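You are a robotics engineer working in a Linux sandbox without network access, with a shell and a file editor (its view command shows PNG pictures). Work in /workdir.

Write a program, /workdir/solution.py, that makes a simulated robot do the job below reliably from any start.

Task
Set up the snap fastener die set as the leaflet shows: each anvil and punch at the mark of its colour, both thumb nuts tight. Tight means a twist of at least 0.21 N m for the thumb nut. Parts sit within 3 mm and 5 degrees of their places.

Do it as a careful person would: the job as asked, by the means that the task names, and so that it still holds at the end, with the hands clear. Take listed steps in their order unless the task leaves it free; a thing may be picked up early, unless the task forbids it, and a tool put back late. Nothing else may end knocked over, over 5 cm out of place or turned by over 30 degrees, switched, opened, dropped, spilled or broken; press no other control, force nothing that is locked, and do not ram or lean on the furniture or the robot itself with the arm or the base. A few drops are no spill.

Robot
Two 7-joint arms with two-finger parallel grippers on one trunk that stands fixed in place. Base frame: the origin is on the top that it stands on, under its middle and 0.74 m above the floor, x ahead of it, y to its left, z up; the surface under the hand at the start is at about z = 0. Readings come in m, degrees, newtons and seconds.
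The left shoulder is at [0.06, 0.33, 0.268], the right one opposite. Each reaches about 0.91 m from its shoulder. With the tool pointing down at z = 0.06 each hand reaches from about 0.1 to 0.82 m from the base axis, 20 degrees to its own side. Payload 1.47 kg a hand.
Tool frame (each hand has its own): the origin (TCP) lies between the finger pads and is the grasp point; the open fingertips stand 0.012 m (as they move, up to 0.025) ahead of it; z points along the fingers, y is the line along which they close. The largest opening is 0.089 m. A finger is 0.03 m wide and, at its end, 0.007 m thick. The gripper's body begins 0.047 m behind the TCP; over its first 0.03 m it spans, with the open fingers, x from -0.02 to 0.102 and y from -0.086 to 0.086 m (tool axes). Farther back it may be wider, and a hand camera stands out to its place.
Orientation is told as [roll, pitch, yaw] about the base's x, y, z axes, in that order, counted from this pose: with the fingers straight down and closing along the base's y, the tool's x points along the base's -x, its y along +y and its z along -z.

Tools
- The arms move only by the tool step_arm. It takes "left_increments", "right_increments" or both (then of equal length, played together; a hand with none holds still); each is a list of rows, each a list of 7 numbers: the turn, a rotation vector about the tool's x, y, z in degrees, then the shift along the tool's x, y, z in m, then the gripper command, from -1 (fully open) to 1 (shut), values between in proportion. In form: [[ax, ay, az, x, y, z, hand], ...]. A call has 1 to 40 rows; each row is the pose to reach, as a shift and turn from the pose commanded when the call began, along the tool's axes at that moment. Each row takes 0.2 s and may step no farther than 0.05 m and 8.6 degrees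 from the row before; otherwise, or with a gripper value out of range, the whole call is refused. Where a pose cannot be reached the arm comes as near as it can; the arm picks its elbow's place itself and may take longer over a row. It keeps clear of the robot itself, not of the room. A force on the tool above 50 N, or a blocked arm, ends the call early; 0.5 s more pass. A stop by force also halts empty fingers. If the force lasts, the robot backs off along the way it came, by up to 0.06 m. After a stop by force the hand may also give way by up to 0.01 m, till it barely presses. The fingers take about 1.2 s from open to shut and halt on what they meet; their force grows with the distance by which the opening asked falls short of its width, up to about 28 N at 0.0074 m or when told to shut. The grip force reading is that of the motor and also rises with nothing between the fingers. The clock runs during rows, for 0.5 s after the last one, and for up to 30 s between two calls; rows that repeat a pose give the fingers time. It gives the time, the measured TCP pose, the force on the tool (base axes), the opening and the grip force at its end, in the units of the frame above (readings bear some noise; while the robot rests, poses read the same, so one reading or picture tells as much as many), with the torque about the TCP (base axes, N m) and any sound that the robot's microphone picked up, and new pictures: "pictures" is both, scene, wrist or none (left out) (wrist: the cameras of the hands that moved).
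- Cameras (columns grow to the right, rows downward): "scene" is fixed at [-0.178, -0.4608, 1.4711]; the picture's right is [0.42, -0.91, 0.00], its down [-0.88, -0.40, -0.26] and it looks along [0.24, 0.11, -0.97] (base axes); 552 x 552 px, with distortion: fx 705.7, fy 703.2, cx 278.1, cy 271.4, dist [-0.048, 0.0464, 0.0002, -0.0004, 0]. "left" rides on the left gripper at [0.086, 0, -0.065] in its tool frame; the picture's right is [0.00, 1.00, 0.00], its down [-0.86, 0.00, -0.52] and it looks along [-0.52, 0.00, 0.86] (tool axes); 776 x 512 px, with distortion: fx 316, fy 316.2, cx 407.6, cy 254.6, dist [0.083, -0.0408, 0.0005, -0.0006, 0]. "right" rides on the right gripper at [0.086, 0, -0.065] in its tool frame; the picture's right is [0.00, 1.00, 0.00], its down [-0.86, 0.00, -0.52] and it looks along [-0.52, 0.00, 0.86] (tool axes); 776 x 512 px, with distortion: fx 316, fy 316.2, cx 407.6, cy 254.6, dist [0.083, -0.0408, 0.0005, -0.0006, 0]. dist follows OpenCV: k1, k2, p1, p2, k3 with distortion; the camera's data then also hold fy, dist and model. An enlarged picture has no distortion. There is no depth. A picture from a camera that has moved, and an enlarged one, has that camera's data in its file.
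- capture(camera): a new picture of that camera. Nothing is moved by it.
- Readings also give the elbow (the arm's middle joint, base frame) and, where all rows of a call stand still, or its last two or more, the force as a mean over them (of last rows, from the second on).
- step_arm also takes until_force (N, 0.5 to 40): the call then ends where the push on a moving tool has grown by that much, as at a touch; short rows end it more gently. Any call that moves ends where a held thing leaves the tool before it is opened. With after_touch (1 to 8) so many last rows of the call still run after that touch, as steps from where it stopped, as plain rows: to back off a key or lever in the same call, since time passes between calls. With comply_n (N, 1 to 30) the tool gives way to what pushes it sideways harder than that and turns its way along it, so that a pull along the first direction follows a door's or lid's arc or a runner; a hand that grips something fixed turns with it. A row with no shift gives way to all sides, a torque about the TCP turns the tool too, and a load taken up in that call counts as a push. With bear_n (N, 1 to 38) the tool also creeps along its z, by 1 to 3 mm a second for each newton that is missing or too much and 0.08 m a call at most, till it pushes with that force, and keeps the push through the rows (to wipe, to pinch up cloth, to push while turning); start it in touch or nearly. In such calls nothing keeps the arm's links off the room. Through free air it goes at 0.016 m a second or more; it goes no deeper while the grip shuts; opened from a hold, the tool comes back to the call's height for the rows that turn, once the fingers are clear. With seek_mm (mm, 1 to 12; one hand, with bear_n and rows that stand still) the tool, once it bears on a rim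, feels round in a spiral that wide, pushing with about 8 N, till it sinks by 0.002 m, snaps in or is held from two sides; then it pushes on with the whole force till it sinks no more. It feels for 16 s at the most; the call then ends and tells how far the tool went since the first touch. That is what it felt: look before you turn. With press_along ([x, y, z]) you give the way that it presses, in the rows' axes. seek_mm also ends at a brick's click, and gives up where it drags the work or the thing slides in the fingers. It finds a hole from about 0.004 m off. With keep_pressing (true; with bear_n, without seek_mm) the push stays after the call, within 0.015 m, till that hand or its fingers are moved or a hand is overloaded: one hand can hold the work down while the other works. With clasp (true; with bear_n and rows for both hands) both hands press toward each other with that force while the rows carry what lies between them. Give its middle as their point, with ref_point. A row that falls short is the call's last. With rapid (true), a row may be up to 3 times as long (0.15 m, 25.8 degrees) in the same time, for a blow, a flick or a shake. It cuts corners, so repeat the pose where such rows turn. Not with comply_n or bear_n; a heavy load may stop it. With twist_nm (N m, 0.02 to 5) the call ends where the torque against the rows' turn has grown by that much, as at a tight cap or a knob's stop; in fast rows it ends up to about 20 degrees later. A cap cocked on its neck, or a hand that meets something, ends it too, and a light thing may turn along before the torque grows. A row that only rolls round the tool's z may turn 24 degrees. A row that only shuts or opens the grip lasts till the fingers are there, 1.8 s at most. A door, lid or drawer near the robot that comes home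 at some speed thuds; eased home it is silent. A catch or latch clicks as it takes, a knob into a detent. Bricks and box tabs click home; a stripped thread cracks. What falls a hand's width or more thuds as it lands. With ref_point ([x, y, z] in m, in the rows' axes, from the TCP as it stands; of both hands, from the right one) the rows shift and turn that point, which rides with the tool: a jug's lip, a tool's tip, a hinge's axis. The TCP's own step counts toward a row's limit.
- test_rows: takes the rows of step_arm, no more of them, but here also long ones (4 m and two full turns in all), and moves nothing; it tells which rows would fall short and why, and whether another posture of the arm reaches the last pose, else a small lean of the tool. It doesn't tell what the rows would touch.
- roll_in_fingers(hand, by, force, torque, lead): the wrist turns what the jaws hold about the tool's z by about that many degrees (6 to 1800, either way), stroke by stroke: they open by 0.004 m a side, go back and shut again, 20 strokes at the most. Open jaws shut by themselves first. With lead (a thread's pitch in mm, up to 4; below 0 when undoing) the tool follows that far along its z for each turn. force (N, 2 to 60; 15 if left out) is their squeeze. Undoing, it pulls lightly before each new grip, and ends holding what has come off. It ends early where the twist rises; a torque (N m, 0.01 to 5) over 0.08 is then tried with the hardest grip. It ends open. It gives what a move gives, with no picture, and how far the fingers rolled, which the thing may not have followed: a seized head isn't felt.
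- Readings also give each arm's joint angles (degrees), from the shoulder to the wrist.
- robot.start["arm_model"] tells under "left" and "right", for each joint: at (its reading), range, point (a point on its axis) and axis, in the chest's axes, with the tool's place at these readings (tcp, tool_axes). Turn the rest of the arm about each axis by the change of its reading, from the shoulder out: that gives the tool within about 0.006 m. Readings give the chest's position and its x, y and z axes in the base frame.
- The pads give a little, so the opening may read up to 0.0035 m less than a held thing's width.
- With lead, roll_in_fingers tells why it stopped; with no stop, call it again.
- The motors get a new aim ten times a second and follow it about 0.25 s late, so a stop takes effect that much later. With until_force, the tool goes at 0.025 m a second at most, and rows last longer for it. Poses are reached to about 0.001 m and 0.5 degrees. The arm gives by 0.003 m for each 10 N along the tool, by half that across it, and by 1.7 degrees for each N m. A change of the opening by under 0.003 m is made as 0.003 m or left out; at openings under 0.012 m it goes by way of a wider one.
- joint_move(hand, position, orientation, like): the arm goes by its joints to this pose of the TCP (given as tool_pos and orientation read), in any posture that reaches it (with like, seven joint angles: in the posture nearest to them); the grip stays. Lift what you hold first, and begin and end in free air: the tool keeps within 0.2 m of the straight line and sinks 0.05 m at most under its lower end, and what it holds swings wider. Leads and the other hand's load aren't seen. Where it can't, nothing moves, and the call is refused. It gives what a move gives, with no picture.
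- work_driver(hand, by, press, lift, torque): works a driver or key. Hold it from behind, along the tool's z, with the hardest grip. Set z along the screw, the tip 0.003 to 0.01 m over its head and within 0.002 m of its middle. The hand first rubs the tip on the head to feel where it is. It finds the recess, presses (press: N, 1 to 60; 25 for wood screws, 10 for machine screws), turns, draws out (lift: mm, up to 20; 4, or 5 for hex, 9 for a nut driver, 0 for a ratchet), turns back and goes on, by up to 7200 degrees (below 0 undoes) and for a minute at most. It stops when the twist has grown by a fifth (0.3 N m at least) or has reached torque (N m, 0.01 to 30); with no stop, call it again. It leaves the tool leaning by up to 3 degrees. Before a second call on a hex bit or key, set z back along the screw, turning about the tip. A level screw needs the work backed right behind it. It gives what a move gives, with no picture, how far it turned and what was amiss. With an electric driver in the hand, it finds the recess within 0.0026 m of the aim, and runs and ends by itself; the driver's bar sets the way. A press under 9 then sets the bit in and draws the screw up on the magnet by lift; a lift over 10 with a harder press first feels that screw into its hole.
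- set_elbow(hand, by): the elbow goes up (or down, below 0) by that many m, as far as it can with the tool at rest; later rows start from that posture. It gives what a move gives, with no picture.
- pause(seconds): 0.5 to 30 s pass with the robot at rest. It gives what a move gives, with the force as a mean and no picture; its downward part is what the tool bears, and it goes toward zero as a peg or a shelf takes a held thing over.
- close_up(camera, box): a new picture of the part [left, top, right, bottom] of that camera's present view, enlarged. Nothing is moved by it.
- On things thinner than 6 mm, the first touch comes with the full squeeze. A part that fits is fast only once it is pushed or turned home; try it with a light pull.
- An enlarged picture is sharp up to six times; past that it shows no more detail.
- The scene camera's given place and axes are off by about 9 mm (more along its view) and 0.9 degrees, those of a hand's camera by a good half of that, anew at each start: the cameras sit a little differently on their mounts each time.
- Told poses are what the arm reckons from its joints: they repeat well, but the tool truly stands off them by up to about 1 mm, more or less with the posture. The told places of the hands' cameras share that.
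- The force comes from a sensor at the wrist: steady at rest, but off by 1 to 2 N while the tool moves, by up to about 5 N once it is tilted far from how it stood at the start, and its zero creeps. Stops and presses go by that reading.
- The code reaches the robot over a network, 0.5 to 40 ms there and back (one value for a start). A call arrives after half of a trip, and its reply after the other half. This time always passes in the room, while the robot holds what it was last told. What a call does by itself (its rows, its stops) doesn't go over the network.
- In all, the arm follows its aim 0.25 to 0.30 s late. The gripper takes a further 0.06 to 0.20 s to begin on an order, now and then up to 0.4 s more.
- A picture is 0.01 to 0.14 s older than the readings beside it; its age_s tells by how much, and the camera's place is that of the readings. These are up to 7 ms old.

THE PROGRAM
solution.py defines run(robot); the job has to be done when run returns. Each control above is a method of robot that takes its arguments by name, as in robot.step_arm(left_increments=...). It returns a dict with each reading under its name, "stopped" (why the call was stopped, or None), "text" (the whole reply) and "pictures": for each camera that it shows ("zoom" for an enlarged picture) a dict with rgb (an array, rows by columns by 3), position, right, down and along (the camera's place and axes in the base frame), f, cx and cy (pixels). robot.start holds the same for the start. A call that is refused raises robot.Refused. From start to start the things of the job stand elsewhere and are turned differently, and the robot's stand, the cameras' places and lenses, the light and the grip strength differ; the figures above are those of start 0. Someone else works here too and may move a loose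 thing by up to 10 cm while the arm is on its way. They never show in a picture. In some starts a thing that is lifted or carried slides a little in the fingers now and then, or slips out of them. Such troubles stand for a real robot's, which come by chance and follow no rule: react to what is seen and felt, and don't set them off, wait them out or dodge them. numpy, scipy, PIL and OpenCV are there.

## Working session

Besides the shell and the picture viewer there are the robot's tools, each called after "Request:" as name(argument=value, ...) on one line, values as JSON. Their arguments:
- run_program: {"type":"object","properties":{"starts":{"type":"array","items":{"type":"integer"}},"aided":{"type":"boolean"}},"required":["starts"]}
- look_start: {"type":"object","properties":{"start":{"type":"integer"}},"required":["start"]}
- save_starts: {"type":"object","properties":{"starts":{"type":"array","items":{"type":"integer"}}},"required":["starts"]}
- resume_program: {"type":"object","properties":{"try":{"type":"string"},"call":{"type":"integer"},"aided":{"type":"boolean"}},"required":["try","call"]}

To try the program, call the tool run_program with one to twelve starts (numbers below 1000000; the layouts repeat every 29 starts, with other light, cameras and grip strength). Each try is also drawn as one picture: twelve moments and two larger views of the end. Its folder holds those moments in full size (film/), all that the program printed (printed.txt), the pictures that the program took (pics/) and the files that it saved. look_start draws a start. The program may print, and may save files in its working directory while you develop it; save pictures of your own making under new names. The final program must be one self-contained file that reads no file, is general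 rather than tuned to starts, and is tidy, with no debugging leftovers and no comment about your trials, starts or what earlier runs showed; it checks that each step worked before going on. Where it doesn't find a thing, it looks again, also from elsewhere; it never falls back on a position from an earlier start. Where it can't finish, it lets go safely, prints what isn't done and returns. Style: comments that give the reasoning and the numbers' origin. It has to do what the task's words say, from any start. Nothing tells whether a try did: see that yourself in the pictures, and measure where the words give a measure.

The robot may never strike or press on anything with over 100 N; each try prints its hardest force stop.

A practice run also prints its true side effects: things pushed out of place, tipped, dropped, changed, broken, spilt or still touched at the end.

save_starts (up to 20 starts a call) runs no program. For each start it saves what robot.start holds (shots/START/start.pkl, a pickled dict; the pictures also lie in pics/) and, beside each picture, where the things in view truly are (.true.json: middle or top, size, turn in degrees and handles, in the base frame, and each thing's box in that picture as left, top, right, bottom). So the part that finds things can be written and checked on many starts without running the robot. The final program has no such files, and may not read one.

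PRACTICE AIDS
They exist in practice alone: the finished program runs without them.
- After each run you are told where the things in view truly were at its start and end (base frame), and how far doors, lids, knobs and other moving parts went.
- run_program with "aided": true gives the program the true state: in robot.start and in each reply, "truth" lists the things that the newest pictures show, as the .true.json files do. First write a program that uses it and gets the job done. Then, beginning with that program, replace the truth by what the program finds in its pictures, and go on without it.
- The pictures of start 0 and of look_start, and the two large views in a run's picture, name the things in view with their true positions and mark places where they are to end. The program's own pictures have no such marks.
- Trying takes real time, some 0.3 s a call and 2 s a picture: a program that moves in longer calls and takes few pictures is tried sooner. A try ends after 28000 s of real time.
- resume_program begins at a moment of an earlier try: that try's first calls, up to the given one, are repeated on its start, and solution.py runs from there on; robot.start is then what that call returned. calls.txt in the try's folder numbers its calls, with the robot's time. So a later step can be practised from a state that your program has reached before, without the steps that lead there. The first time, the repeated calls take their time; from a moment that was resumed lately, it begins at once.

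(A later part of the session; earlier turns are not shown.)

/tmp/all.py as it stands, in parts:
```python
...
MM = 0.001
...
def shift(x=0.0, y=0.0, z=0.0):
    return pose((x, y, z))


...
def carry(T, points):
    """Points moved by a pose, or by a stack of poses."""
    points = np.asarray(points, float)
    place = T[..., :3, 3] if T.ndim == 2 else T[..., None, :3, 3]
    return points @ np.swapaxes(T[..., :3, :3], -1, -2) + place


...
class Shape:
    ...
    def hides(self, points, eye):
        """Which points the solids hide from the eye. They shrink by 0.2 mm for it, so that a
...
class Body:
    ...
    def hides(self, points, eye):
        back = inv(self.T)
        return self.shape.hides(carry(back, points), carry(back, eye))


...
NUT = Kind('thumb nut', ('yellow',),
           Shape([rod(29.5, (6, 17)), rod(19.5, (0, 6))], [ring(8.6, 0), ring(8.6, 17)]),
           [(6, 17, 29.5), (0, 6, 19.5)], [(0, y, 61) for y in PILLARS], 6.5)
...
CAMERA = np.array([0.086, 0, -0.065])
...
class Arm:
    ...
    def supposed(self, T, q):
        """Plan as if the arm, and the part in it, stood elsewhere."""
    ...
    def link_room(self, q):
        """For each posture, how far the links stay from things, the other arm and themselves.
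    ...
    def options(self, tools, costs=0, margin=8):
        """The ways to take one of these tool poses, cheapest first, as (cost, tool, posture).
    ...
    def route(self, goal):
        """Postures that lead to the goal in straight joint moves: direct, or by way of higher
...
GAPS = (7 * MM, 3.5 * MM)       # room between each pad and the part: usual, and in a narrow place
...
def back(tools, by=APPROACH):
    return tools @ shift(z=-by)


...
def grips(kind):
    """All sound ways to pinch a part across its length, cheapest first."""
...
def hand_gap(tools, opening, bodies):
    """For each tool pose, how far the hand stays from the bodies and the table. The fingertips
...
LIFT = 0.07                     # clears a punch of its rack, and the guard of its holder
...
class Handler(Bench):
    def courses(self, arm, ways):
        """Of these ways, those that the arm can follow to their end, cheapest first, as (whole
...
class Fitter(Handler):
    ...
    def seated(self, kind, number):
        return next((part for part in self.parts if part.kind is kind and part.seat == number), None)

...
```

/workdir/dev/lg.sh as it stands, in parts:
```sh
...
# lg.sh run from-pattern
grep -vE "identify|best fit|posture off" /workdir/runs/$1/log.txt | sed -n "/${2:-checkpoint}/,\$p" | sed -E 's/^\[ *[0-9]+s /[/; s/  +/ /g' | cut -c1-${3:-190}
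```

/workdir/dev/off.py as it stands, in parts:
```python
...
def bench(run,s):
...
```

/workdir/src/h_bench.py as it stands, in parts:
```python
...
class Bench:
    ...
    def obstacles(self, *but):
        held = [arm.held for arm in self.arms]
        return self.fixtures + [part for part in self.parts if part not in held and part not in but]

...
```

View /workdir/runs/040_start303/film.png

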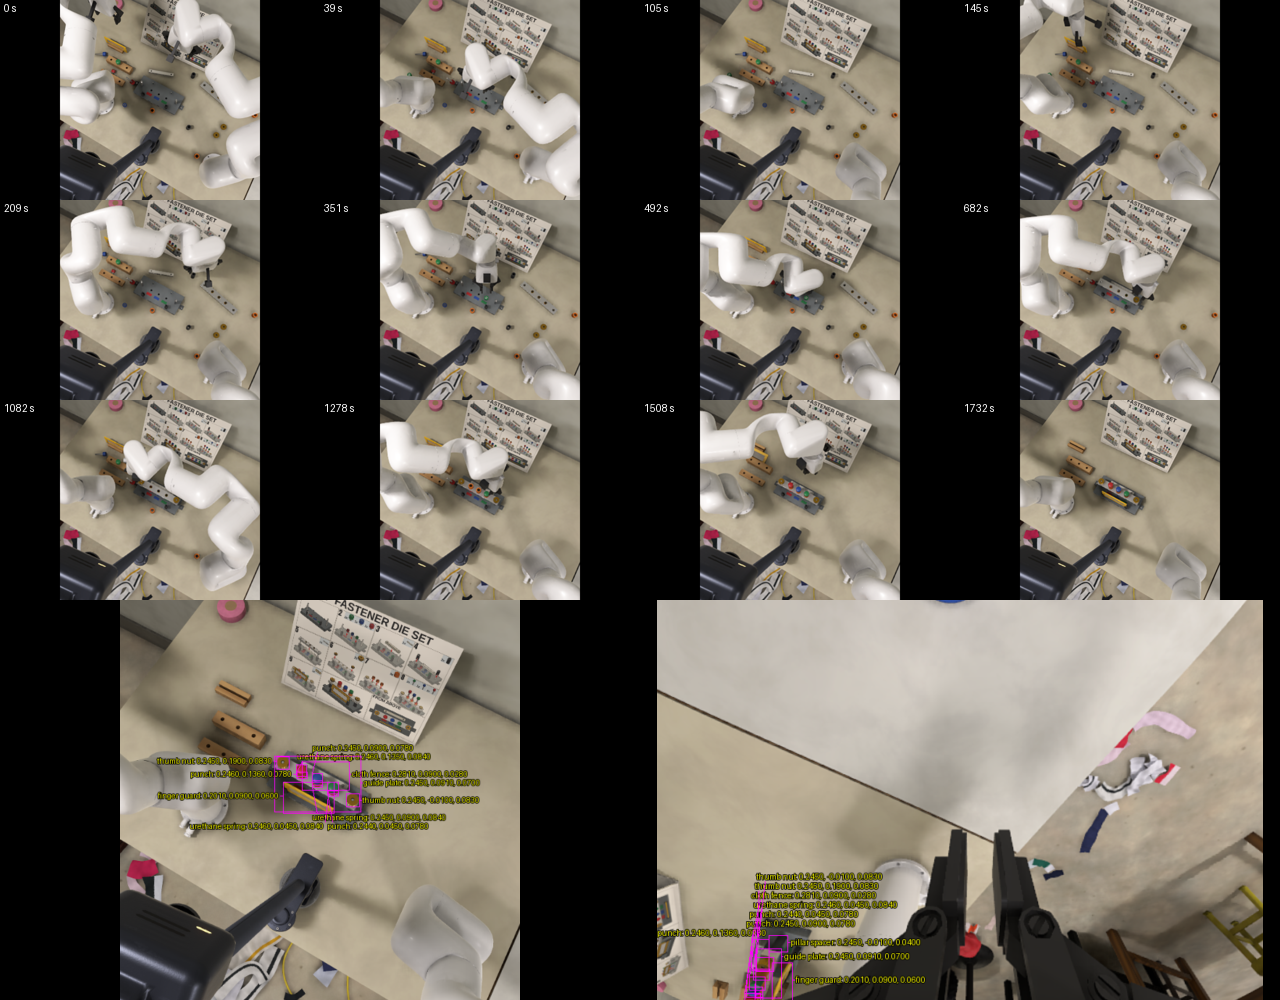

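```bash
cd /workdir && grep -n "" runs/040_start348/log.txt | sed -E 's/  +/ /g' | awk -F'c' '{print}' | grep -A60 "TROUBLE yellow thumb nut it has" | cut -c1-190 | head -70
```

```text
148:[1637s c367 #92] TROUBLE yellow thumb nut it has slipped out ~~~~~~~~~~~~~^^^^^^^^^^^^^^^^^^^^^^^^^^^^^^^^^^^^^^^^^^
149:[1637s c367 #92] == checkpoint 367 trouble
150:[1669s c379 #97] identify yellow [('thumb nut', 0.84, 178), ('thumb nut', 0.84, 178), ('thumb nut', 0.82, 178), ('thumb nut', 0.41, 1), ('thumb nut', 0.39, 2), ('thumb nut', 0.36, 3)]
151:[1669s c379 #97] examine yellow [ 0.28 -0.51 0. ] [array([ 0.28, -0.51, 0. ])] yellow thumb nut
152:[1669s c379 #97] == checkpoint 379 thumb nut 1
153:[1685s c381 #97] pick yellow thumb nut right handover cost 377 slant 180 width 20 gap 0.007 lean 0 [(483, 'right')]
154:[1687s c383 #98] hover yellow thumb nut score 0.92 moved [ 0.31 -0.56 0.26] turned [ 0.11 0.22 -0. ]
155:[1695s c388 #99] fit 1 0.85 [0.88] [ 0. 0.77 -0. -0.52 0.74 -0.49] 
156:[1695s c388 #99] held yellow thumb nut score 0.88 change [ 0. 0.77 -0. -0.72 0.74 -0.48]
157:[1721s c399 #100] fit 1 0.84 [0.87] [-0.17 -1.43 0.09 -0.69 -0.94 -0.54] 
158:[1721s c399 #100] held yellow thumb nut score 0.87 change [ 0.19 -1.43 -0. 0.75 -0.89 0.8 ]
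159:[1721s c399 #100] handover yellow thumb nut at [ 0.34 -0.12 0.19] leans 89.99999999999999 89.99700279862586 cost 68.38397744043108
160:[1724s c401 #101] hover yellow thumb nut score 0.88 moved [0.17 0.28 0.07] turned [ 0.25 -0.34 0. ]
161:[1752s c414 #101] insert yellow thumb nut left cost 0 drop 0.0 lean 0
162:[1753s c415 #102] fit 1 0.84 [0.86] [-0. 0.46 0. 0.27 0.08 0.86] 
163:[1753s c415 #102] held yellow thumb nut score 0.86 change [-0. 0.46 0. 0.15 0.08 0.86]
164:[1758s c418 #103] fit 1 0.87 [0.88] [ 0.01 0.19 0. -0.12 0.27 -0.14] 
165:[1758s c418 #103] held yellow thumb nut score 0.88 change [ 0.01 0.19 0. -0.17 0.27 -0.14]
166:[1758s c418 #103] shoe 0.97 [-0. -0. -0. 0.05 0.34 0.01]
167:[1762s c420 #103] down: height 0.5 drop 0.0 off [-0.22 0.17] force [-0.7 2.1 1.8] [0.14 0.05 0.02]
168:[1766s c424 #104] seated yellow thumb nut 0.86 [-0.16 -0.61 -0. 0.15 -0.21 0.22] True
169:[1766s c424 #104] == checkpoint 424 thumb nut 0
170:[1775s c428 #104] pick yellow thumb nut right direct cost 103 slant 20 width 30 gap 0.007 lean 20 [(184, 'right')]
171:[1776s c430 #105] hover yellow thumb nut score 0.88 moved [-0.35 0.37 -0.49] turned [-0.45 -0.67 0. ]
172:[1789s c436 #105] insert yellow thumb nut right cost 50 drop 0.0 lean 20
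173:[1790s c437 #106] fit 1 0.98 [1.] [-0.06 0.41 -0. -0.16 0.32 0.85] 
174:[1790s c437 #106] held yellow thumb nut score 1.0 change [-0.06 0.41 0.02 0.03 0.3 0.85]
175:[1794s c440 #107] fit 1 0.99 [1.] [-0.07 -0.02 0.01 -0.18 -0.41 -0.37] 
176:[1794s c440 #107] held yellow thumb nut score 1.0 change [-0.06 -0.02 0.03 -0.29 -0.43 -0.29]
177:[1794s c440 #107] shoe 0.77 [ 0. -0. 0.01 1.02 -0.13 0.49]
178:[1799s c442 #107] down: height 0.2 drop 0.0 off [-0.62 0.17] force [-0.6 -0.2 1.1] [-0.01 -0.06 -0.01]
179:[1804s c446 #108] seated yellow thumb nut 0.92 [-0.03 -0.47 -0. -0.39 -0.36 -0.07] True
180:[1804s c446 #108] == checkpoint 446 thumb nut 1
181:[1809s c448 #108] pick yellow thumb nut right None cost 19 slant 0 width 30 gap 0.007 lean 0 [(217, 'left'), (120, 'right')]
182:[1810s c450 #109] hover yellow thumb nut score 0.84 moved [-0.27 -0.16 0.46] turned [-0. 0. 0.]
183:[1890s c454 #109] roll None [-0.42 0.41 -2.37]
184:[1964s c455 #109] roll None [-0.03 0.34 -4.47]
185:[1994s c456 #109] roll the twist at the wrist rose to the torque asked for [-0.77 0.38 -5.27]
186:[1997s c460 #110] seated yellow thumb nut 0.92 [-0.19 -0.41 0. -1. 0.61 -0. ] True
187:[1997s c460 #110] == checkpoint 460 thumb nut 0
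188:[1999s c460 #110] TROUBLE yellow thumb nut there is no way to grip it
189:[1999s c460 #110] == checkpoint 460 thumb nut 0
190:[2000s c460 #110] TROUBLE yellow thumb nut there is no way to grip it
191:[2000s c460 #110] == checkpoint 460 thumb nut 0
192:[2009s c463 #110] pick yellow thumb nut right None cost 27 slant 0 width 30 gap 0.007 lean 0 [(499, 'right')]
193:[2010s c465 #111] hover yellow thumb nut score 0.89 moved [0.85 0.64 0.7 ] turned [ 0. 0. -0.]
194:[2072s c469 #111] roll None [ 1.16 0.01 -2.97]
195:[2130s c470 #111] roll None [ 2.03 0.53 -6.47]
196:[2170s c471 #111] roll the twist at the wrist rose to the torque asked for [ 1.14 0.18 -7.27]
197:[2173s c475 #112] seated yellow thumb nut 0.89 [ 0.05 -0.32 0. 0.78 0.21 0.08] True
198:[2173s c475 #112] == checkpoint 475 urethane spring 0
199:[2205s c478 #112] pick orange urethane spring right direct cost 87 slant 10 width 25 gap 0.007 lean 10 [(259, 'left'), (169, 'right')]
200:[2207s c480 #113] hover orange urethane spring score 0.77 moved [-0.07 1.08 -0.3 ] turned [ 0.25 -0.11 0. ]
201:[2214s c485 #113] insert orange urethane spring right cost 53 drop 0.0 lean 10
202:[2215s c486 #114] fit 1 0.95 [0.96] [ 0.04 -0.99 0. -0.13 0.2 -0.1 ] 
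203:[2215s c486 #114] held orange urethane spring score 0.96 change [ 0.04 -0.99 0.01 0.15 0.21 -0.12]
204:[2219s c489 #115] fit 1 0.91 [0.93] [-0.02 0.16 0. -0.25 0.22 0.71] 
205:[2219s c489 #115] held orange urethane spring score 0.93 change [-0.02 0.16 -0. -0.43 0.21 0.65]
206:[2219s c489 #115] shoe 0.93 [-0. 0. -0. 0.66 0.51 -0.1 ]
207:[2222s c491 #115] down: height -0.5 drop 0.0 off [0.3 0.36] force [0.1 0.1 1.9] [0.07 0.03 0. ]
208:[2226s c495 #116] seated orange urethane spring 0.84 [ 0.21 -0.14 -0. 0.09 0.15 -0.08] True
```

```bash
cd /workdir && sed -E 's/  +/ /g' runs/040_start303/log.txt | grep -B8 -A75 "TROUBLE yellow finger guard it has" | cut -c1-190
```

```text
[2866s c546 #121] fit 1 0.86 [0.86] [-0.02 0.09 0. -0. 0.44 -0.02] 
[2866s c546 #121] held red punch score 0.86 change [-0.02 0.09 0. -0.03 0.43 -0.02]
[2866s c546 #121] shoe 0.98 [0. 0. 0. 0.24 0.21 0.22]
[2875s c548 #121] down: height 0.9 drop 0.0 off [-0.16 0.34] force [-0.3 -0.5 0.6] [ 0.06 -0.05 0.03]
[2880s c552 #122] seated red punch 0.89 [ 0.06 -0.5 0. 0.89 0.73 0.27] True
[2880s c552 #122] == checkpoint 552 finger guard 0
[2900s c557 #122] pick yellow finger guard left direct cost 15 slant 0 width 5 gap 0.007 lean 0 [(112, 'left'), (429, 'right')]
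[2902s c559 #123] hover yellow finger guard score 0.96 moved [-0.1 -0.78 -0.28] turned [-0.27 -0.12 -0. ]
[2912s c563 #123] TROUBLE yellow finger guard it has slipped out ~~~~~~~~~~~~~^^^^^^^^^^^^^^^^^^^^^^^^^^^^^^^^^^^^^^^^^^
[2912s c563 #123] == checkpoint 563 trouble
[2953s c576 #128] best fit yellow 0.54 3 [ 0. -0. -179.25 349.94 418.7 5.02]
[3014s c576 #128] best fit yellow 0.98 431 [ 146.34 -0.07 -104.34 361.11 418.39 21.2 ]
[3051s c580 #130] best fit yellow 0.81 1 [ 148.94 1.18 -100.8 360. 418.24 24.32]
[3051s c580 #130] == checkpoint 580 finger guard 0
[3051s c580 #130] TROUBLE yellow finger guard there is no way to grip it ^^^^^^^^^^^^^^^^^^^^^^^^^^^^^^^^^^^^^^^^^^^^^^^^^^^^^^^^^^^^^^^^^^^^^^^^^^^
[3051s c580 #130] == checkpoint 580 trouble
[3082s c588 #134] best fit yellow 0.84 1 [ 148.56 0.37 -100.93 360.16 418.4 24.8 ]
[3082s c588 #134] == checkpoint 588 finger guard 0
[3097s c590 #134] shove ['yellow finger guard'] left cost 352 [0.31 0.51 0.03] [0.34 0.38 0.03] 19.999999999999975
[3110s c593 #134] TROUBLE yellow finger guard there is no way to grip it ^^^^^^^^^^^^^^^^^^^^^^^^^^^^^^^^^^^^^^^^^^^^^^^^^^^^^^^^^^^^^^^^^^^^^^^^^^^
[3110s c593 #134] == checkpoint 593 trouble
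[3131s c601 #138] best fit yellow 0.11 1 [-161.97 1.93 76.46 386.61 292.64 37.75]
[3144s c607 #141] best fit yellow 0.52 3 [ 0. -0. -178.24 304.14 298.59 4.98]
[3168s c607 #141] best fit yellow 0.92 312 [ 1.48 87.82 -0.06 305.25 296.2 1.03]
[3208s c611 #143] best fit yellow 0.83 1 [ 1.09 89.56 -1.09 305.27 297.02 2.74]
[3208s c611 #143] == checkpoint 611 finger guard 0
[3218s c613 #143] pick yellow finger guard left handover cost 403 slant 90 width 60 gap 0.007 lean 0 [(524, 'left'), (577, 'right')]
[3220s c615 #144] hover yellow finger guard score 0.91 moved [-0.18 0.41 -0.51] turned [0.04 0.29 0.08]
[3229s c620 #145] fit 1 0.78 [0.79] [ 0.05 0.01 0.06 -0.38 -0.09 0.24] 
[3229s c620 #145] held yellow finger guard score 0.79 change [ 0.05 0.01 0.06 -0.38 -0.08 0.24]
[3258s c630 #146] fit 1 0.84 [0.88] [-0.52 0.29 -0.16 1.03 0.56 -0.62] 
[3258s c630 #146] held yellow finger guard score 0.88 change [-0.52 0.29 -0.16 0.95 0.42 -0.62]
[3258s c630 #146] handover yellow finger guard at [0.34 0.12 0.13] leans 45.0 44.94832893715215 cost 32.56770833333348
[3261s c632 #147] hover yellow finger guard score 0.99 moved [ 0.11 -0.25 0.01] turned [-0.18 -0.35 -0.04]
[3294s c645 #147] insert yellow finger guard right cost 0 drop 0.0 lean 0
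[3295s c646 #148] fit 1 0.6 [0.61] [ 0.03 0.94 0.08 0.32 0.18 -0.36] 
[3309s c651 #149] fit 1 0.74 [0.85 0.69] [-0. 0.01 0.17 0.69 0.93 0.41] 
[3309s c651 #149] held yellow finger guard score 0.85 change [-0. 0.01 0.17 0.69 0.93 0.41]
[3314s c654 #150] fit 1 0.56 [0.58] [ 0.02 1.03 -0.16 0.03 -0.6 -1.01] 
[3327s c659 #151] fit 1 0.59 [0.78 0.5 ] [ 0.54 -0.02 -0.44 -2.05 -2.96 0.08] 
[3336s c659 #151] fit 105 0.64 [0.8 0.61] [-0.18 -0.01 -0.34 -2.41 -2.92 0.07] 
[3336s c659 #151] held yellow finger guard score 0.78 change [ 0.54 -0.02 -0.45 -2.05 -2.81 0.09]
[3336s c659 #151] shoe 0.93 [ 0. 0. -0.01 0.6 -0.63 -0.04]
[3357s c661 #151] down: height 25.7 drop 0.0 off [-0.14 -0.12] force [-0.4 -0.7 0.5] [ 0.04 -0.08 0.04]
[3360s c663 #151] down: height 25.5 drop 0.0 off [-0.04 1.88] force [-0.6 -0.8 0.3] [ 0.11 -0.09 0.04]
[3363s c665 #151] down: height 25.3 drop 0.0 off [-0.04 -1.52] force [-0.5 -0.8 0.4] [ 0.12 -0.08 0.04]
[3366s c667 #151] down: height 25.1 drop 0.0 off [0.76 0.88] force [-0.6 -0.7 2. ] [-0.07 -0.06 0.02]
[3368s c669 #151] down: height 25.4 drop 0.0 off [-1.64 0.08] force [-0.6 -0.7 0.1] [ 0.1 -0.08 0.04]
[3371s c671 #151] down: height 25.1 drop 0.0 off [-0.94 3.98] force [-0.4 -0.5 1.6] [ 0.09 -0.06 0.04]
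[3375s c673 #151] down: height 25.0 drop 0.0 off [-0.14 -3.52] force [-0.4 -0.5 0.9] [ 0.13 -0.1 0.03]
[3379s c675 #151] down: height 25.2 drop 0.0 off [-0.14 0.78] force [-0.8 -1. 1.2] [ 0.14 -0.11 0.05]
[3394s c676 #151] seek: height -1.3 off [-3.74 -0.72] force [-0.5 -0.6 0.9] [ 0.08 -0.06 0.05]
[3417s c687 #153] seated yellow finger guard 0.76 [ 0.22 -0.1 0.07 0.36 0.66 1.09] True
[3435s c693 #155] END []
```

```bash
cd /workdir && for r in runs/040_*; do echo "## $r"; sed -E 's/  +/ /g; s/^\[ *[0-9]+s /[/' $r/log.txt | awk '/ insert /{ins=$0; side=""; fits=""} / fit [0-9]+ [0-9.-]+ \[[0-9. ]+ [0-9.]+ ?\]/{side=side" | "$0} /shoe [0-9]/{sh=$0} / down:/{dn=$0} /seek/{print ins; if(side!="")print "    "side; print "    "dn; print "    "$0}' | cut -c1-200; done
```

```text
## runs/040_start303
[c446 #103] insert orange urethane spring right cost 0 drop 0.0 lean 0
    [c452 #105] down: height 2.8 drop 0.0 off [0.64 0.3 ] force [-0.7 -0.1 0.2] [ 0.01 -0.1 0.03]
    [c453 #105] seek: height -1.8 off [-0.26 -1.3 ] force [-0.1 1.8 4.5] [ 0.04 -0.06 0.03]
[c492 #111] insert blue punch left cost 160 drop 0.0 lean 60
     | [c501 #114] fit 1 0.92 [0.94 0.91] [-0.54 0.31 0. 0.27 -0.05 0.23] 
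    [c503 #114] down: height 3.9 drop 0.0 off [0.07 0.28] force [2.2 0.3 0.9] [-0.03 -0.1 0.05]
    [c504 #114] seek: height -0.0 off [1.47 0.18] force [2. 1.1 2.3] [-0.03 -0.08 0.04]
[c645 #147] insert yellow finger guard right cost 0 drop 0.0 lean 0
     | [c651 #149] fit 1 0.74 [0.85 0.69] [-0. 0.01 0.17 0.69 0.93 0.41]  | [c659 #151] fit 1 0.59 [0.78 0.5 ] [ 0.54 -0.02 -0.44 -2.05 -2.96 0.08]  | [c659 #151] fit 105 0.64 [0.8 0.61] [-0.18 -0.01 
    [c675 #151] down: height 25.2 drop 0.0 off [-0.14 0.78] force [-0.8 -1. 1.2] [ 0.14 -0.11 0.05]
    [c676 #151] seek: height -1.3 off [-3.74 -0.72] force [-0.5 -0.6 0.9] [ 0.08 -0.06 0.05]
## runs/040_start304
[c351 #92] insert orange urethane spring right cost 0 drop 0.0 lean 0
    [c357 #94] down: height 3.8 drop 0.0 off [ 0.28 -0.18] force [0.8 0. 0.9] [-0.01 0.13 0.03]
    [c358 #94] seek: height -1.4 off [-0.32 0.92] force [0.5 0.2 1. ] [-0.01 0.14 0.03]
[c396 #100] insert orange urethane spring right cost 0 drop 0.0 lean 0
    [c402 #102] down: height 3.8 drop 0.0 off [0.57 0.35] force [0.3 0.4 0.3] [0.01 0.1 0.02]
    [c403 #102] seek: height -1.2 off [-1.13 1.65] force [0.8 0.3 0.6] [-0.02 0.13 0.02]
[c441 #108] insert blue punch left cost 154 drop 0.0 lean 60
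     | [c450 #111] fit 1 0.9 [0.88 0.95] [-0.31 0.09 -0. -0.23 -0.05 0.24] 
    [c452 #111] down: height 5.2 drop 0.0 off [0.1 0.08] force [-1.6 1.7 -2.8] [-0.13 0.17 0.17]
    [c453 #111] seek: height -1.1 off [1.8 1.88] force [-1.1 1. -2.6] [-0.2 0.33 0.17]
[c472 #113] insert red punch right cost 154 drop 0.0 lean 60
     | [c481 #116] fit 1 0.82 [0.71 0.95] [-0.02 0.1 0. -0.25 -0.34 0.23] 
    [c483 #116] down: height 7.1 drop 0.0 off [-0.44 0.1 ] force [ 1.5 0.1 -0.3] [0.01 0.02 0.03]
    [c484 #116] seek: height -0.5 off [0.46 0.6 ] force [ 1. -0.3 1.6] [ 0.02 -0.02 0. ]
## runs/040_start305
[c390 #98] insert yellow thumb nut right cost 75 drop 0.0 lean 30
    [c396 #100] down: height 7.5 drop 0.0 off [ 0.75 -0.31] force [-0.8 0.9 -0.5] [-0.13 -0.06 0.06]
    [c397 #100] seek: height -0.9 off [-0.85 0.19] force [-0.7 1.1 0. ] [-0.12 -0.02 0.06]
[c531 #123] insert orange urethane spring right cost 115 drop 0.0 lean 40
    [c537 #125] down: height 5.2 drop 0.0 off [0.02 0.43] force [-0.4 -0.4 0.7] [ 0.1 -0.03 0.06]
    [c538 #125] seek: height 0.2 off [0.62 0.33] force [-0.6 -1. 1.4] [ 0.13 -0.04 0.08]
## runs/040_start306
[c398 #97] insert orange urethane spring left cost 0 drop 0.0 lean 0
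    [c404 #99] down: height 3.6 drop 0.0 off [ 0.3 -0.29] force [-0.7 -0.4 0.3] [ 0. -0.12 0. ]
    [c405 #99] seek: height -2.3 off [-0.7 0.31] force [-0.8 -0.2 0.9] [ 0.03 -0.1 -0.01]
[c422 #101] insert orange urethane spring left cost 0 drop 0.0 lean 0
    [c428 #103] down: height 3.5 drop 0.0 off [ 0.69 -0.03] force [-0.9 -0.1 0. ] [-0.03 -0.12 0. ]
    [c429 #103] seek: height -3.5 off [-0.91 -0.13] force [-0.9 -1.1 9.5] [ 0.1 -0.05 0.02]
[c446 #105] insert orange urethane spring right cost 0 drop 0.0 lean 0
    [c452 #107] down: height 3.4 drop 0.0 off [ 0.13 -0.11] force [0.5 0.2 0.4] [-0.01 0.03 0.01]
    [c453 #107] seek: height -2.5 off [-0.77 -2.11] force [0. 0.4 1.6] [-0.01 -0.04 0.01]
[c474 #109] insert green punch left cost 154 drop 0.0 lean 60
     | [c483 #112] fit 1 0.79 [0.77 0.81] [-0.12 -0.08 0. 0.06 1.37 -0.3 ] 
    [c485 #112] down: height 4.6 drop 0.0 off [-0.71 0.84] force [-0.8 4.2 3.8] [ 0.09 -0.2 0.19]
    [c486 #112] seek: height -1.3 off [-2.11 2.04] force [0.1 3.1 4.1] [ 0.08 -0.21 0.19]
[c531 #118] insert red punch right cost 154 drop 0.0 lean 60
     | [c548 #121] fit 1 0.85 [0.9 0.83] [-0.72 -0.57 -0.01 0.48 -0.04 0.11] 
    [c550 #121] down: height 3.1 drop 0.0 off [0.29 0.4 ] force [ 0.3 -0.6 -0.8] [-0.02 -0.07 -0.07]
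    [c551 #121] seek: height -0.5 off [2.19 0.1 ] force [-4.3 3.1 8.2] [ 0.03 0.08 -0.01]
## runs/040_start307
[c281 #80] insert yellow thumb nut right cost 75 drop 0.0 lean 30
    [c287 #82] down: height 7.9 drop 0.0 off [0.14 0.2 ] force [-0.1 -0.7 -0.5] [ 0.07 -0.03 -0.03]
    [c288 #82] seek: height -1.1 off [ 0.44 -0.9 ] force [-5. 3.8 9.6] [ 0.2 -0.03 -0.07]
[c304 #84] insert yellow thumb nut right cost 75 drop 0.0 lean 30
    [c310 #86] down: height 7.6 drop 0.0 off [0.81 0.3 ] force [-0.2 -1.5 1. ] [ 0.1 -0.03 -0.06]
    [c311 #86] seek: height 0.1 off [-0.79 1. ] force [ 0.4 -1. 0.9] [ 0.13 -0.11 -0.09]
## runs/040_start308
[c424 #103] insert orange urethane spring right cost 115 drop 0.0 lean 40
    [c430 #105] down: height 5.0 drop 0.0 off [ 0.05 -0.13] force [0. 0.7 0.8] [ 0. -0.07 0.01]
    [c431 #105] seek: height -0.7 off [-0.65 0.17] force [-0.1 0.4 1.4] [-0.01 -0.07 0.02]
[c508 #118] insert red punch left cost 154 drop 0.0 lean 60
     | [c517 #121] fit 1 0.87 [0.85 0.92] [-0.99 -0.2 0.01 -0.28 -0.25 0.68] 
    [c519 #121] down: height 4.1 drop 0.0 off [-0.35 -0.43] force [-0.4 0. -1.3] [ 0. -0.04 0.04]
    [c520 #121] seek: height -1.2 off [-0.15 1.77] force [-0.4 -0.5 0.4] [-0.02 0. 0.03]
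## runs/040_start309
[c441 #108] insert orange urethane spring right cost 0 drop 0.0 lean 0
    [c447 #110] down: height 3.4 drop 0.0 off [0.27 0.35] force [ 0. -0.2 0.1] [-0.01 0.06 0. ]
    [c448 #110] seek: height -1.6 off [-0.13 -1.85] force [-0.3 -0.1 0.9] [-0.01 0.04 -0.01]
## runs/040_start348
```

```bash
cd /workdir && cat dev/off.py | head -60; cat dev/log.py | head -120; cat dev/ed.py
```

```text
import pickle,glob,json,os,time,types,sys
from util import *
_src=''.join(open('/workdir/src/'+f).read() for f in sorted(os.listdir('/workdir/src')) if f.endswith('.py'))
open('/tmp/all.py','w').write(_src)
def log(*a): print(*a)
exec(compile(_src,'/tmp/all.py','exec'))
np.set_printoptions(suppress=True,precision=2,linewidth=200)
def load(run,mounts=False):
    run=run if run.startswith('/') else '/workdir/runs/'+run
    meta=[]
    with open(run+'/views.pkl','rb') as fh:
        while fh.peek(1): meta+=pickle.load(fh)
    arms={h:types.SimpleNamespace(name=h,mount=np.eye(4)) for h in('left','right')}
    files=[f for f in sorted(glob.glob(run+'/pics/*.png'),key=lambda f:int(os.path.basename(f).split('_')[0])) if not os.path.basename(f).startswith('000')]
    out=[];k=0
    for m in meta:
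        while k<len(files):
            rgb=cv2.imread(files[k])[...,::-1]; k+=1
            if int(rgb.astype(np.int64).sum())==m['sum']: break
        else: print('missing picture',m['n']); break
        v=View.__new__(View); v.arm=arms[m['hand']]; v.rgb=np.ascontiguousarray(rgb); v.size=np.array(rgb.shape[1::-1])
        for a in('told','focus','centre','lens','tool','tag'): setattr(v,a,m[a])
        v.hands=[Body(hand_shape(round(m['opening']*1e3)-4*m.get('held',0),False),m['tool']),Body(hand_shape(round(m['other_opening']*1e3)-4*m.get('other_held',0)),m['other'])]
        v.links=[Balls(*b) for b in m.get('links',[])]
        if m.get('white') is not None: v.arm.white=m['white']
        v.meta=m; v.file=files[k-1]; out.append(v)
        if mounts: arms[m['hand']].mount=m['mount']
    return out,arms
def draw(view,bodies,im=None,col=(255,255,0),gamma=0.7,others=(),pitch=None):
    if im is None: im=(255*(view.rgb/255.)**gamma).astype(np.uint8)
    for b in bodies:
        P,_=b.shape.outline(carry(inv(b.T),view.eye),pitch or 5/view.scale(b.T[:3,3])); P=carry(b.T,P)
        P=P[view.shows(P,list(bodies)+list(others))]
        for u in view.project(P): cv2.circle(im,tuple(int(x) for x in np.round(u*8)),6,col,-1,cv2.LINE_AA,3)
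    return im
def flip(im): return np.ascontiguousarray(im[::-1,::-1])
def rect(view,T,ur,vr,res=0.0001,step=5):
    p=dict(position=view.eye,right=view.T[:3,0],down=view.T[:3,1],along=view.T[:3,2],f=view.focus[0],fy=view.focus[1],cx=view.centre[0],cy=view.centre[1],dist=view.lens,rgb=view.rgb)
    return plane(p,T[:3,3],T[:3,0],T[:3,1],ur,vr,res,step)
def six(T): 
    d=difference(np.eye(4),T); return np.r_[np.degrees(d[:3]),d[3:]*1e3]
def load_cal(run):
    views,arms=load(run); d,out=pickle.load(open('/workdir/dev/cal.pkl','rb')); S,m=out[run]
    for h in arms: arms[h].mount=m[h]
    return views,S
def gam(im,g=0.7): return (255*(im/255.)**g).astype(np.uint8)

def load2(run):
    views,arms=load(run); out=pickle.load(open('/workdir/runs/'+run+'/cal.pkl','rb'))
    for h in arms: arms[h].mount=out[h][1]
    return views,out['left'][0]
def load3(run):
    views,arms=load(run,True); return views
def world(run):
    w=pickle.load(open('/workdir/runs/'+run+'/world.pkl','rb'))
    K={k.name:k for k in STEPS}
    parts=[Part(K[n],c,T) for n,c,T in w['parts']]
    sh=[STAND.shape,SHOE,LEAFLET,WALL,RACKS[1],RACKS[0],HOLDER]
    return [Body(s,T) for s,T in zip(sh,w['fixtures'])],parts,w
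def tint(v,c): 

import pickle, time, traceback
np.set_printoptions(suppress=True,precision=2,linewidth=220)
_LOG=open('log.txt','w'); _CALLS=open('replies.txt','w')
_VIEWS=[]; _T0=time.time(); _N=[0]
def log(*a):
    print(f'[{time.time()-_T0:4.0f}s c{_N[0]} #{len(_VIEWS)}]',*a,file=_LOG); _LOG.flush()
def six(T):
    d=difference(np.eye(4),T); return np.r_[np.degrees(d[:3]),d[3:]*1e3]
def log_call(arm,control,args,reply):
    _N[0]+=1
    a={k:(v if 'increments' not in k else (len(v),np.round(v[-1],4).tolist())) for k,v in args.items() if k not in('like',)}
    keys=tuple(k+':' for k in reply)
    extra=[l for l in reply['text'].split('\n') if not l.startswith(('left_','right_','chest','t:','stopped')) and 'joints allow' not in l and 'of its own' not in l]
    n=arm.name
    print(_N[0],n,control,a if control not in('joint_move','close_up') else '',[reply.get(f'{n}_{k}') for k in('tool_pos','ft_force','wrist_torque','opening')],reply['stopped'] if 'stopped' in reply else '',extra,file=_CALLS); _CALLS.flush()
    if control not in('close_up','capture') and extra and any(w in ' '.join(extra) for w in('thud','left the','slip','crack','click')): log('   !!',extra)
def keep(view,tag,**extra):
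    n=len(_VIEWS)
    _VIEWS.append(dict(tag=tag,n=n,hand=view.arm.name,told=view.told,focus=view.focus,centre=view.centre,lens=view.lens,tool=view.tool,opening=view.arm.width if view.arm.held else view.arm.opening,held=bool(view.arm.held),other_held=bool(view.arm.other.held),other=view.arm.other.T,other_opening=view.arm.other.opening,mount=view.arm.mount,q=view.arm.q,links=[(b.middles,b.radii) for b in view.links],white=view.arm.white,sum=int(view.rgb.astype(np.int64).sum()),
        state=state(_B[0]) if _B else None,**extra))
    with open('views.pkl','ab') as fh: pickle.dump(_VIEWS[-1:],fh)
_B=[]
_SH=dict(STAND=STAND.shape,UNSEEN=UNSEEN.shape,SHOE=SHOE,LEAFLET=LEAFLET,WALL=WALL,R0=RACKS[0],R1=RACKS[1],HOLDER=HOLDER)
def state(b):
    return dict(n=_N[0],parts=[(p.kind.name,p.colour,p.T,p.seat) for p in b.parts],fixtures=[([k for k in _SH if _SH[k] is f.shape][0],f.T) for f in b.fixtures],marks=b.marks,tight=set(b.tight),failures=list(b.failures),
      arms=[dict(mount=a.mount,shoe=a.shoe,white=a.white,command=a.command,aim=a.aim,width=a.width,grasp=a.grasp,rest=a.rest,T=a.T,q=a.q,opening=a.opening,parked=a.parked,held=b.parts.index(a.held) if a.held in b.parts else None) for a in b.arms])
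def checkpoint(b,tag):
    pickle.dump(state(b),open(f'ck{_N[0]}.pkl','wb')); log('== checkpoint',_N[0],tag)
def restore(b,s,live=True):
    K={k.name:k for k in STEPS}; _N[0]=s['n']; b.marks=s['marks']; b.parts=[]; b.tight=set(s.get('tight',())); b.failures=list(s.get('failures',()))
    for n,c,T,seat in s['parts']: b.parts.append(Part(K[n],c,T)); b.parts[-1].seat=seat
    b.fixtures=[Body(_SH[k],T) for k,T in s['fixtures']]; b.shoe=[f for f in b.fixtures if f.shape is SHOE][0]
    for a,d in zip(b.arms,s['arms']):
        for k in ('mount','shoe','white','command','aim','width','grasp','rest','parked')+(() if live else('T','q','opening')):
            if k in d: setattr(a,k,d[k])
        a.held=None if d['held'] is None else b.parts[d['held']]
        if live: a.picture()
def log_posture(arm,q):
    if np.abs(arm.q-q).max()>8: log('   posture off',arm.name,arm.q,q)
def true_off(part,T):
    tr=_VIEWS[-1].get('truth')
    if not tr: return ''
    tr=tr['things'] if isinstance(tr,dict) else tr
    c=carry(T,(part.shape.low*(1,1,0)+part.shape.high)/2)
    t=min((t for t in tr if t['name']==part.kind.name),key=lambda t:norm(t['centre']-c),default=None)
    return 'no truth' if t is None else f"TRUE-EST {np.round((t['centre']-c)*1e3,1)} tilt {t.get('tilt')} vs {angle(T[:3,2],UP):.0f}"
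def sub(f,a,b):
    f='/workdir/src/'+[x for x in __import__('os').listdir('/workdir/src') if x.startswith(f)][0] if len(f)==1 else f
    s=open(f).read(); assert s.count(a)==1,(f,a[:60],s.count(a)); open(f,'w').write(s.replace(a,b))
def between(f,a,b,new):
    f='/workdir/src/'+[x for x in __import__('os').listdir('/workdir/src') if x.startswith(f)][0]
    s=open(f).read(); assert s.count(a)==1,(f,a,s.count(a)); i=s.index(a); j=s.index(b,i+1) if b else len(s); open(f,'w').write(s[:i]+new+s[j:])
```

```bash
cd /workdir && cp -r src src_bak40 && sed -n 60,120p dev/off.py && cat > dev/t60.py <<'EOF'
from off import *
b=bench('040_start348',460)
nut=b.seated(NUT,0); print(nut.T[:3,3],[ (a.name,a.T[:3,3],a.q) for a in b.arms])
grip = next(grip for grip in grips(NUT) if grip.slant == 0 and abs(grip.tool[1, 3]) < MM)
offers = [(0, grip._replace(tool=twin @ grip.tool), GAPS[0], None) for twin in NUT.spins]
known=b.obstacles(nut)
for arm in b.arms:
    ways=[]
    for offer in offers:
        cost,g,gap,_=offer; tool=nut.T@g.tool
        hidden = np.any([body.hides(nut.points, carry(back(tool), CAMERA)) for body in known], 0)
        if hand_gap(back(tool)[None], g.width + 2 * gap, known)[0] > 5 * MM:
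            ways.append((cost+80*hidden.mean(),[back(tool), tool, shift(z=LIFT) @ tool],offer))
    with arm.other.supposed(*arm.other.parked):
        cs=list(b.courses(arm,ways)); op=arm.options([w[1][0] for w in ways],[w[0] for w in ways])
        print(arm.name,len(ways),len(op),len(cs))
        for c,w,q in cs[:18:3]:
            try: r=len(arm.route(q))
            except NoWay as e: r=e
            print('  ',round(c),q,r)
        for c,T,q in op[:40:5]:
            print('  op',round(c),q,arm.link_room([q]))
EOF
cd dev && python3 t60.py
```

```text
def tint(v,c): 
    im=gam(v.rgb); m=v.masks[c]>0; im[m]=im[m]//2+np.array([0,100,100],np.uint8); return im
_SH=dict(STAND=STAND.shape,UNSEEN=UNSEEN.shape,SHOE=SHOE,LEAFLET=LEAFLET,WALL=WALL,R0=RACKS[0],R1=RACKS[1],HOLDER=HOLDER)
def bodies_of(s):
    K={k.name:k for k in STEPS}; P=[]
    for n,c,T,seat in s['parts']: P.append(Part(K[n],c,T)); P[-1].seat=seat
    return [Body(_SH[k],T) for k,T in s['fixtures']],P
def pic(V,i,after=True):
    """picture i with the model as it was at the next picture (after its fit) or before"""
    F,P=bodies_of(V[min(i+1,len(V)-1) if after else i].meta['state'])
    return label(flip(draw(V[i],F[1:2]+F[4:]+P)),i)
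class FakeRobot:
    class Refused(Exception): pass
    def __init__(s,run): s.start=pickle.load(open(f'/workdir/runs/{run}/start.pkl','rb'))
def bench(run,s):
    if isinstance(s,int): s=pickle.load(open(f'/workdir/runs/{run}/ck{s}.pkl','rb'))
    b=Fitter(FakeRobot(run)); b.fixtures,b.parts=bodies_of(s); b.marks=s['marks']; b.shoe=b.fixtures[1]
    for a,d in zip(b.arms,s['arms']):
        for k in ('mount','shoe','white','command','aim','width','grasp','rest','T','q','opening','parked'):
            if k in d: setattr(a,k,d[k])
        a.held=None if d['held'] is None else b.parts[d['held']]
    return b
[ 0.24 -0.31  0.08] [('left', array([0.1 , 0.73, 0.33]), array([-12.4, -32. , -55. , 114.3, -25.8,  86. , -30.8])), ('right', array([ 0.24, -0.11,  0.16]), array([ 17.2, -38.5,  32. , 157.6,  23.2,  58. ,  81.6]))]
left 24 0 0
right 24 92 0
  op 199 [  0.62 -64.54   5.33 171.01   5.02  73.5   77.  ] [0.04]
  op 200 [ -6.48 -65.42  11.98 170.8   11.3   74.44  56.  ] [0.04]
  op 202 [  7.72 -64.34  -1.4  171.05  -1.32  73.29  83.  ] [0.05]
  op 204 [ -2.93 -64.89   8.69 170.92   8.19  73.87  29.  ] [0.05]
  op 206 [  4.17 -64.35   1.99 171.05   1.87  73.29  20.  ] [0.05]
  op 209 [ 11.26 -64.49  -4.75 171.01  -4.47  73.45  26.  ] [0.05]
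  op 213 [ 14.81 -64.82  -8.09 170.94  -7.62  73.79  29.  ] [0.05]
  op 215 [ -6.49 -65.43  12.01 170.8   11.33  74.44 -19.  ] [0.05]
```

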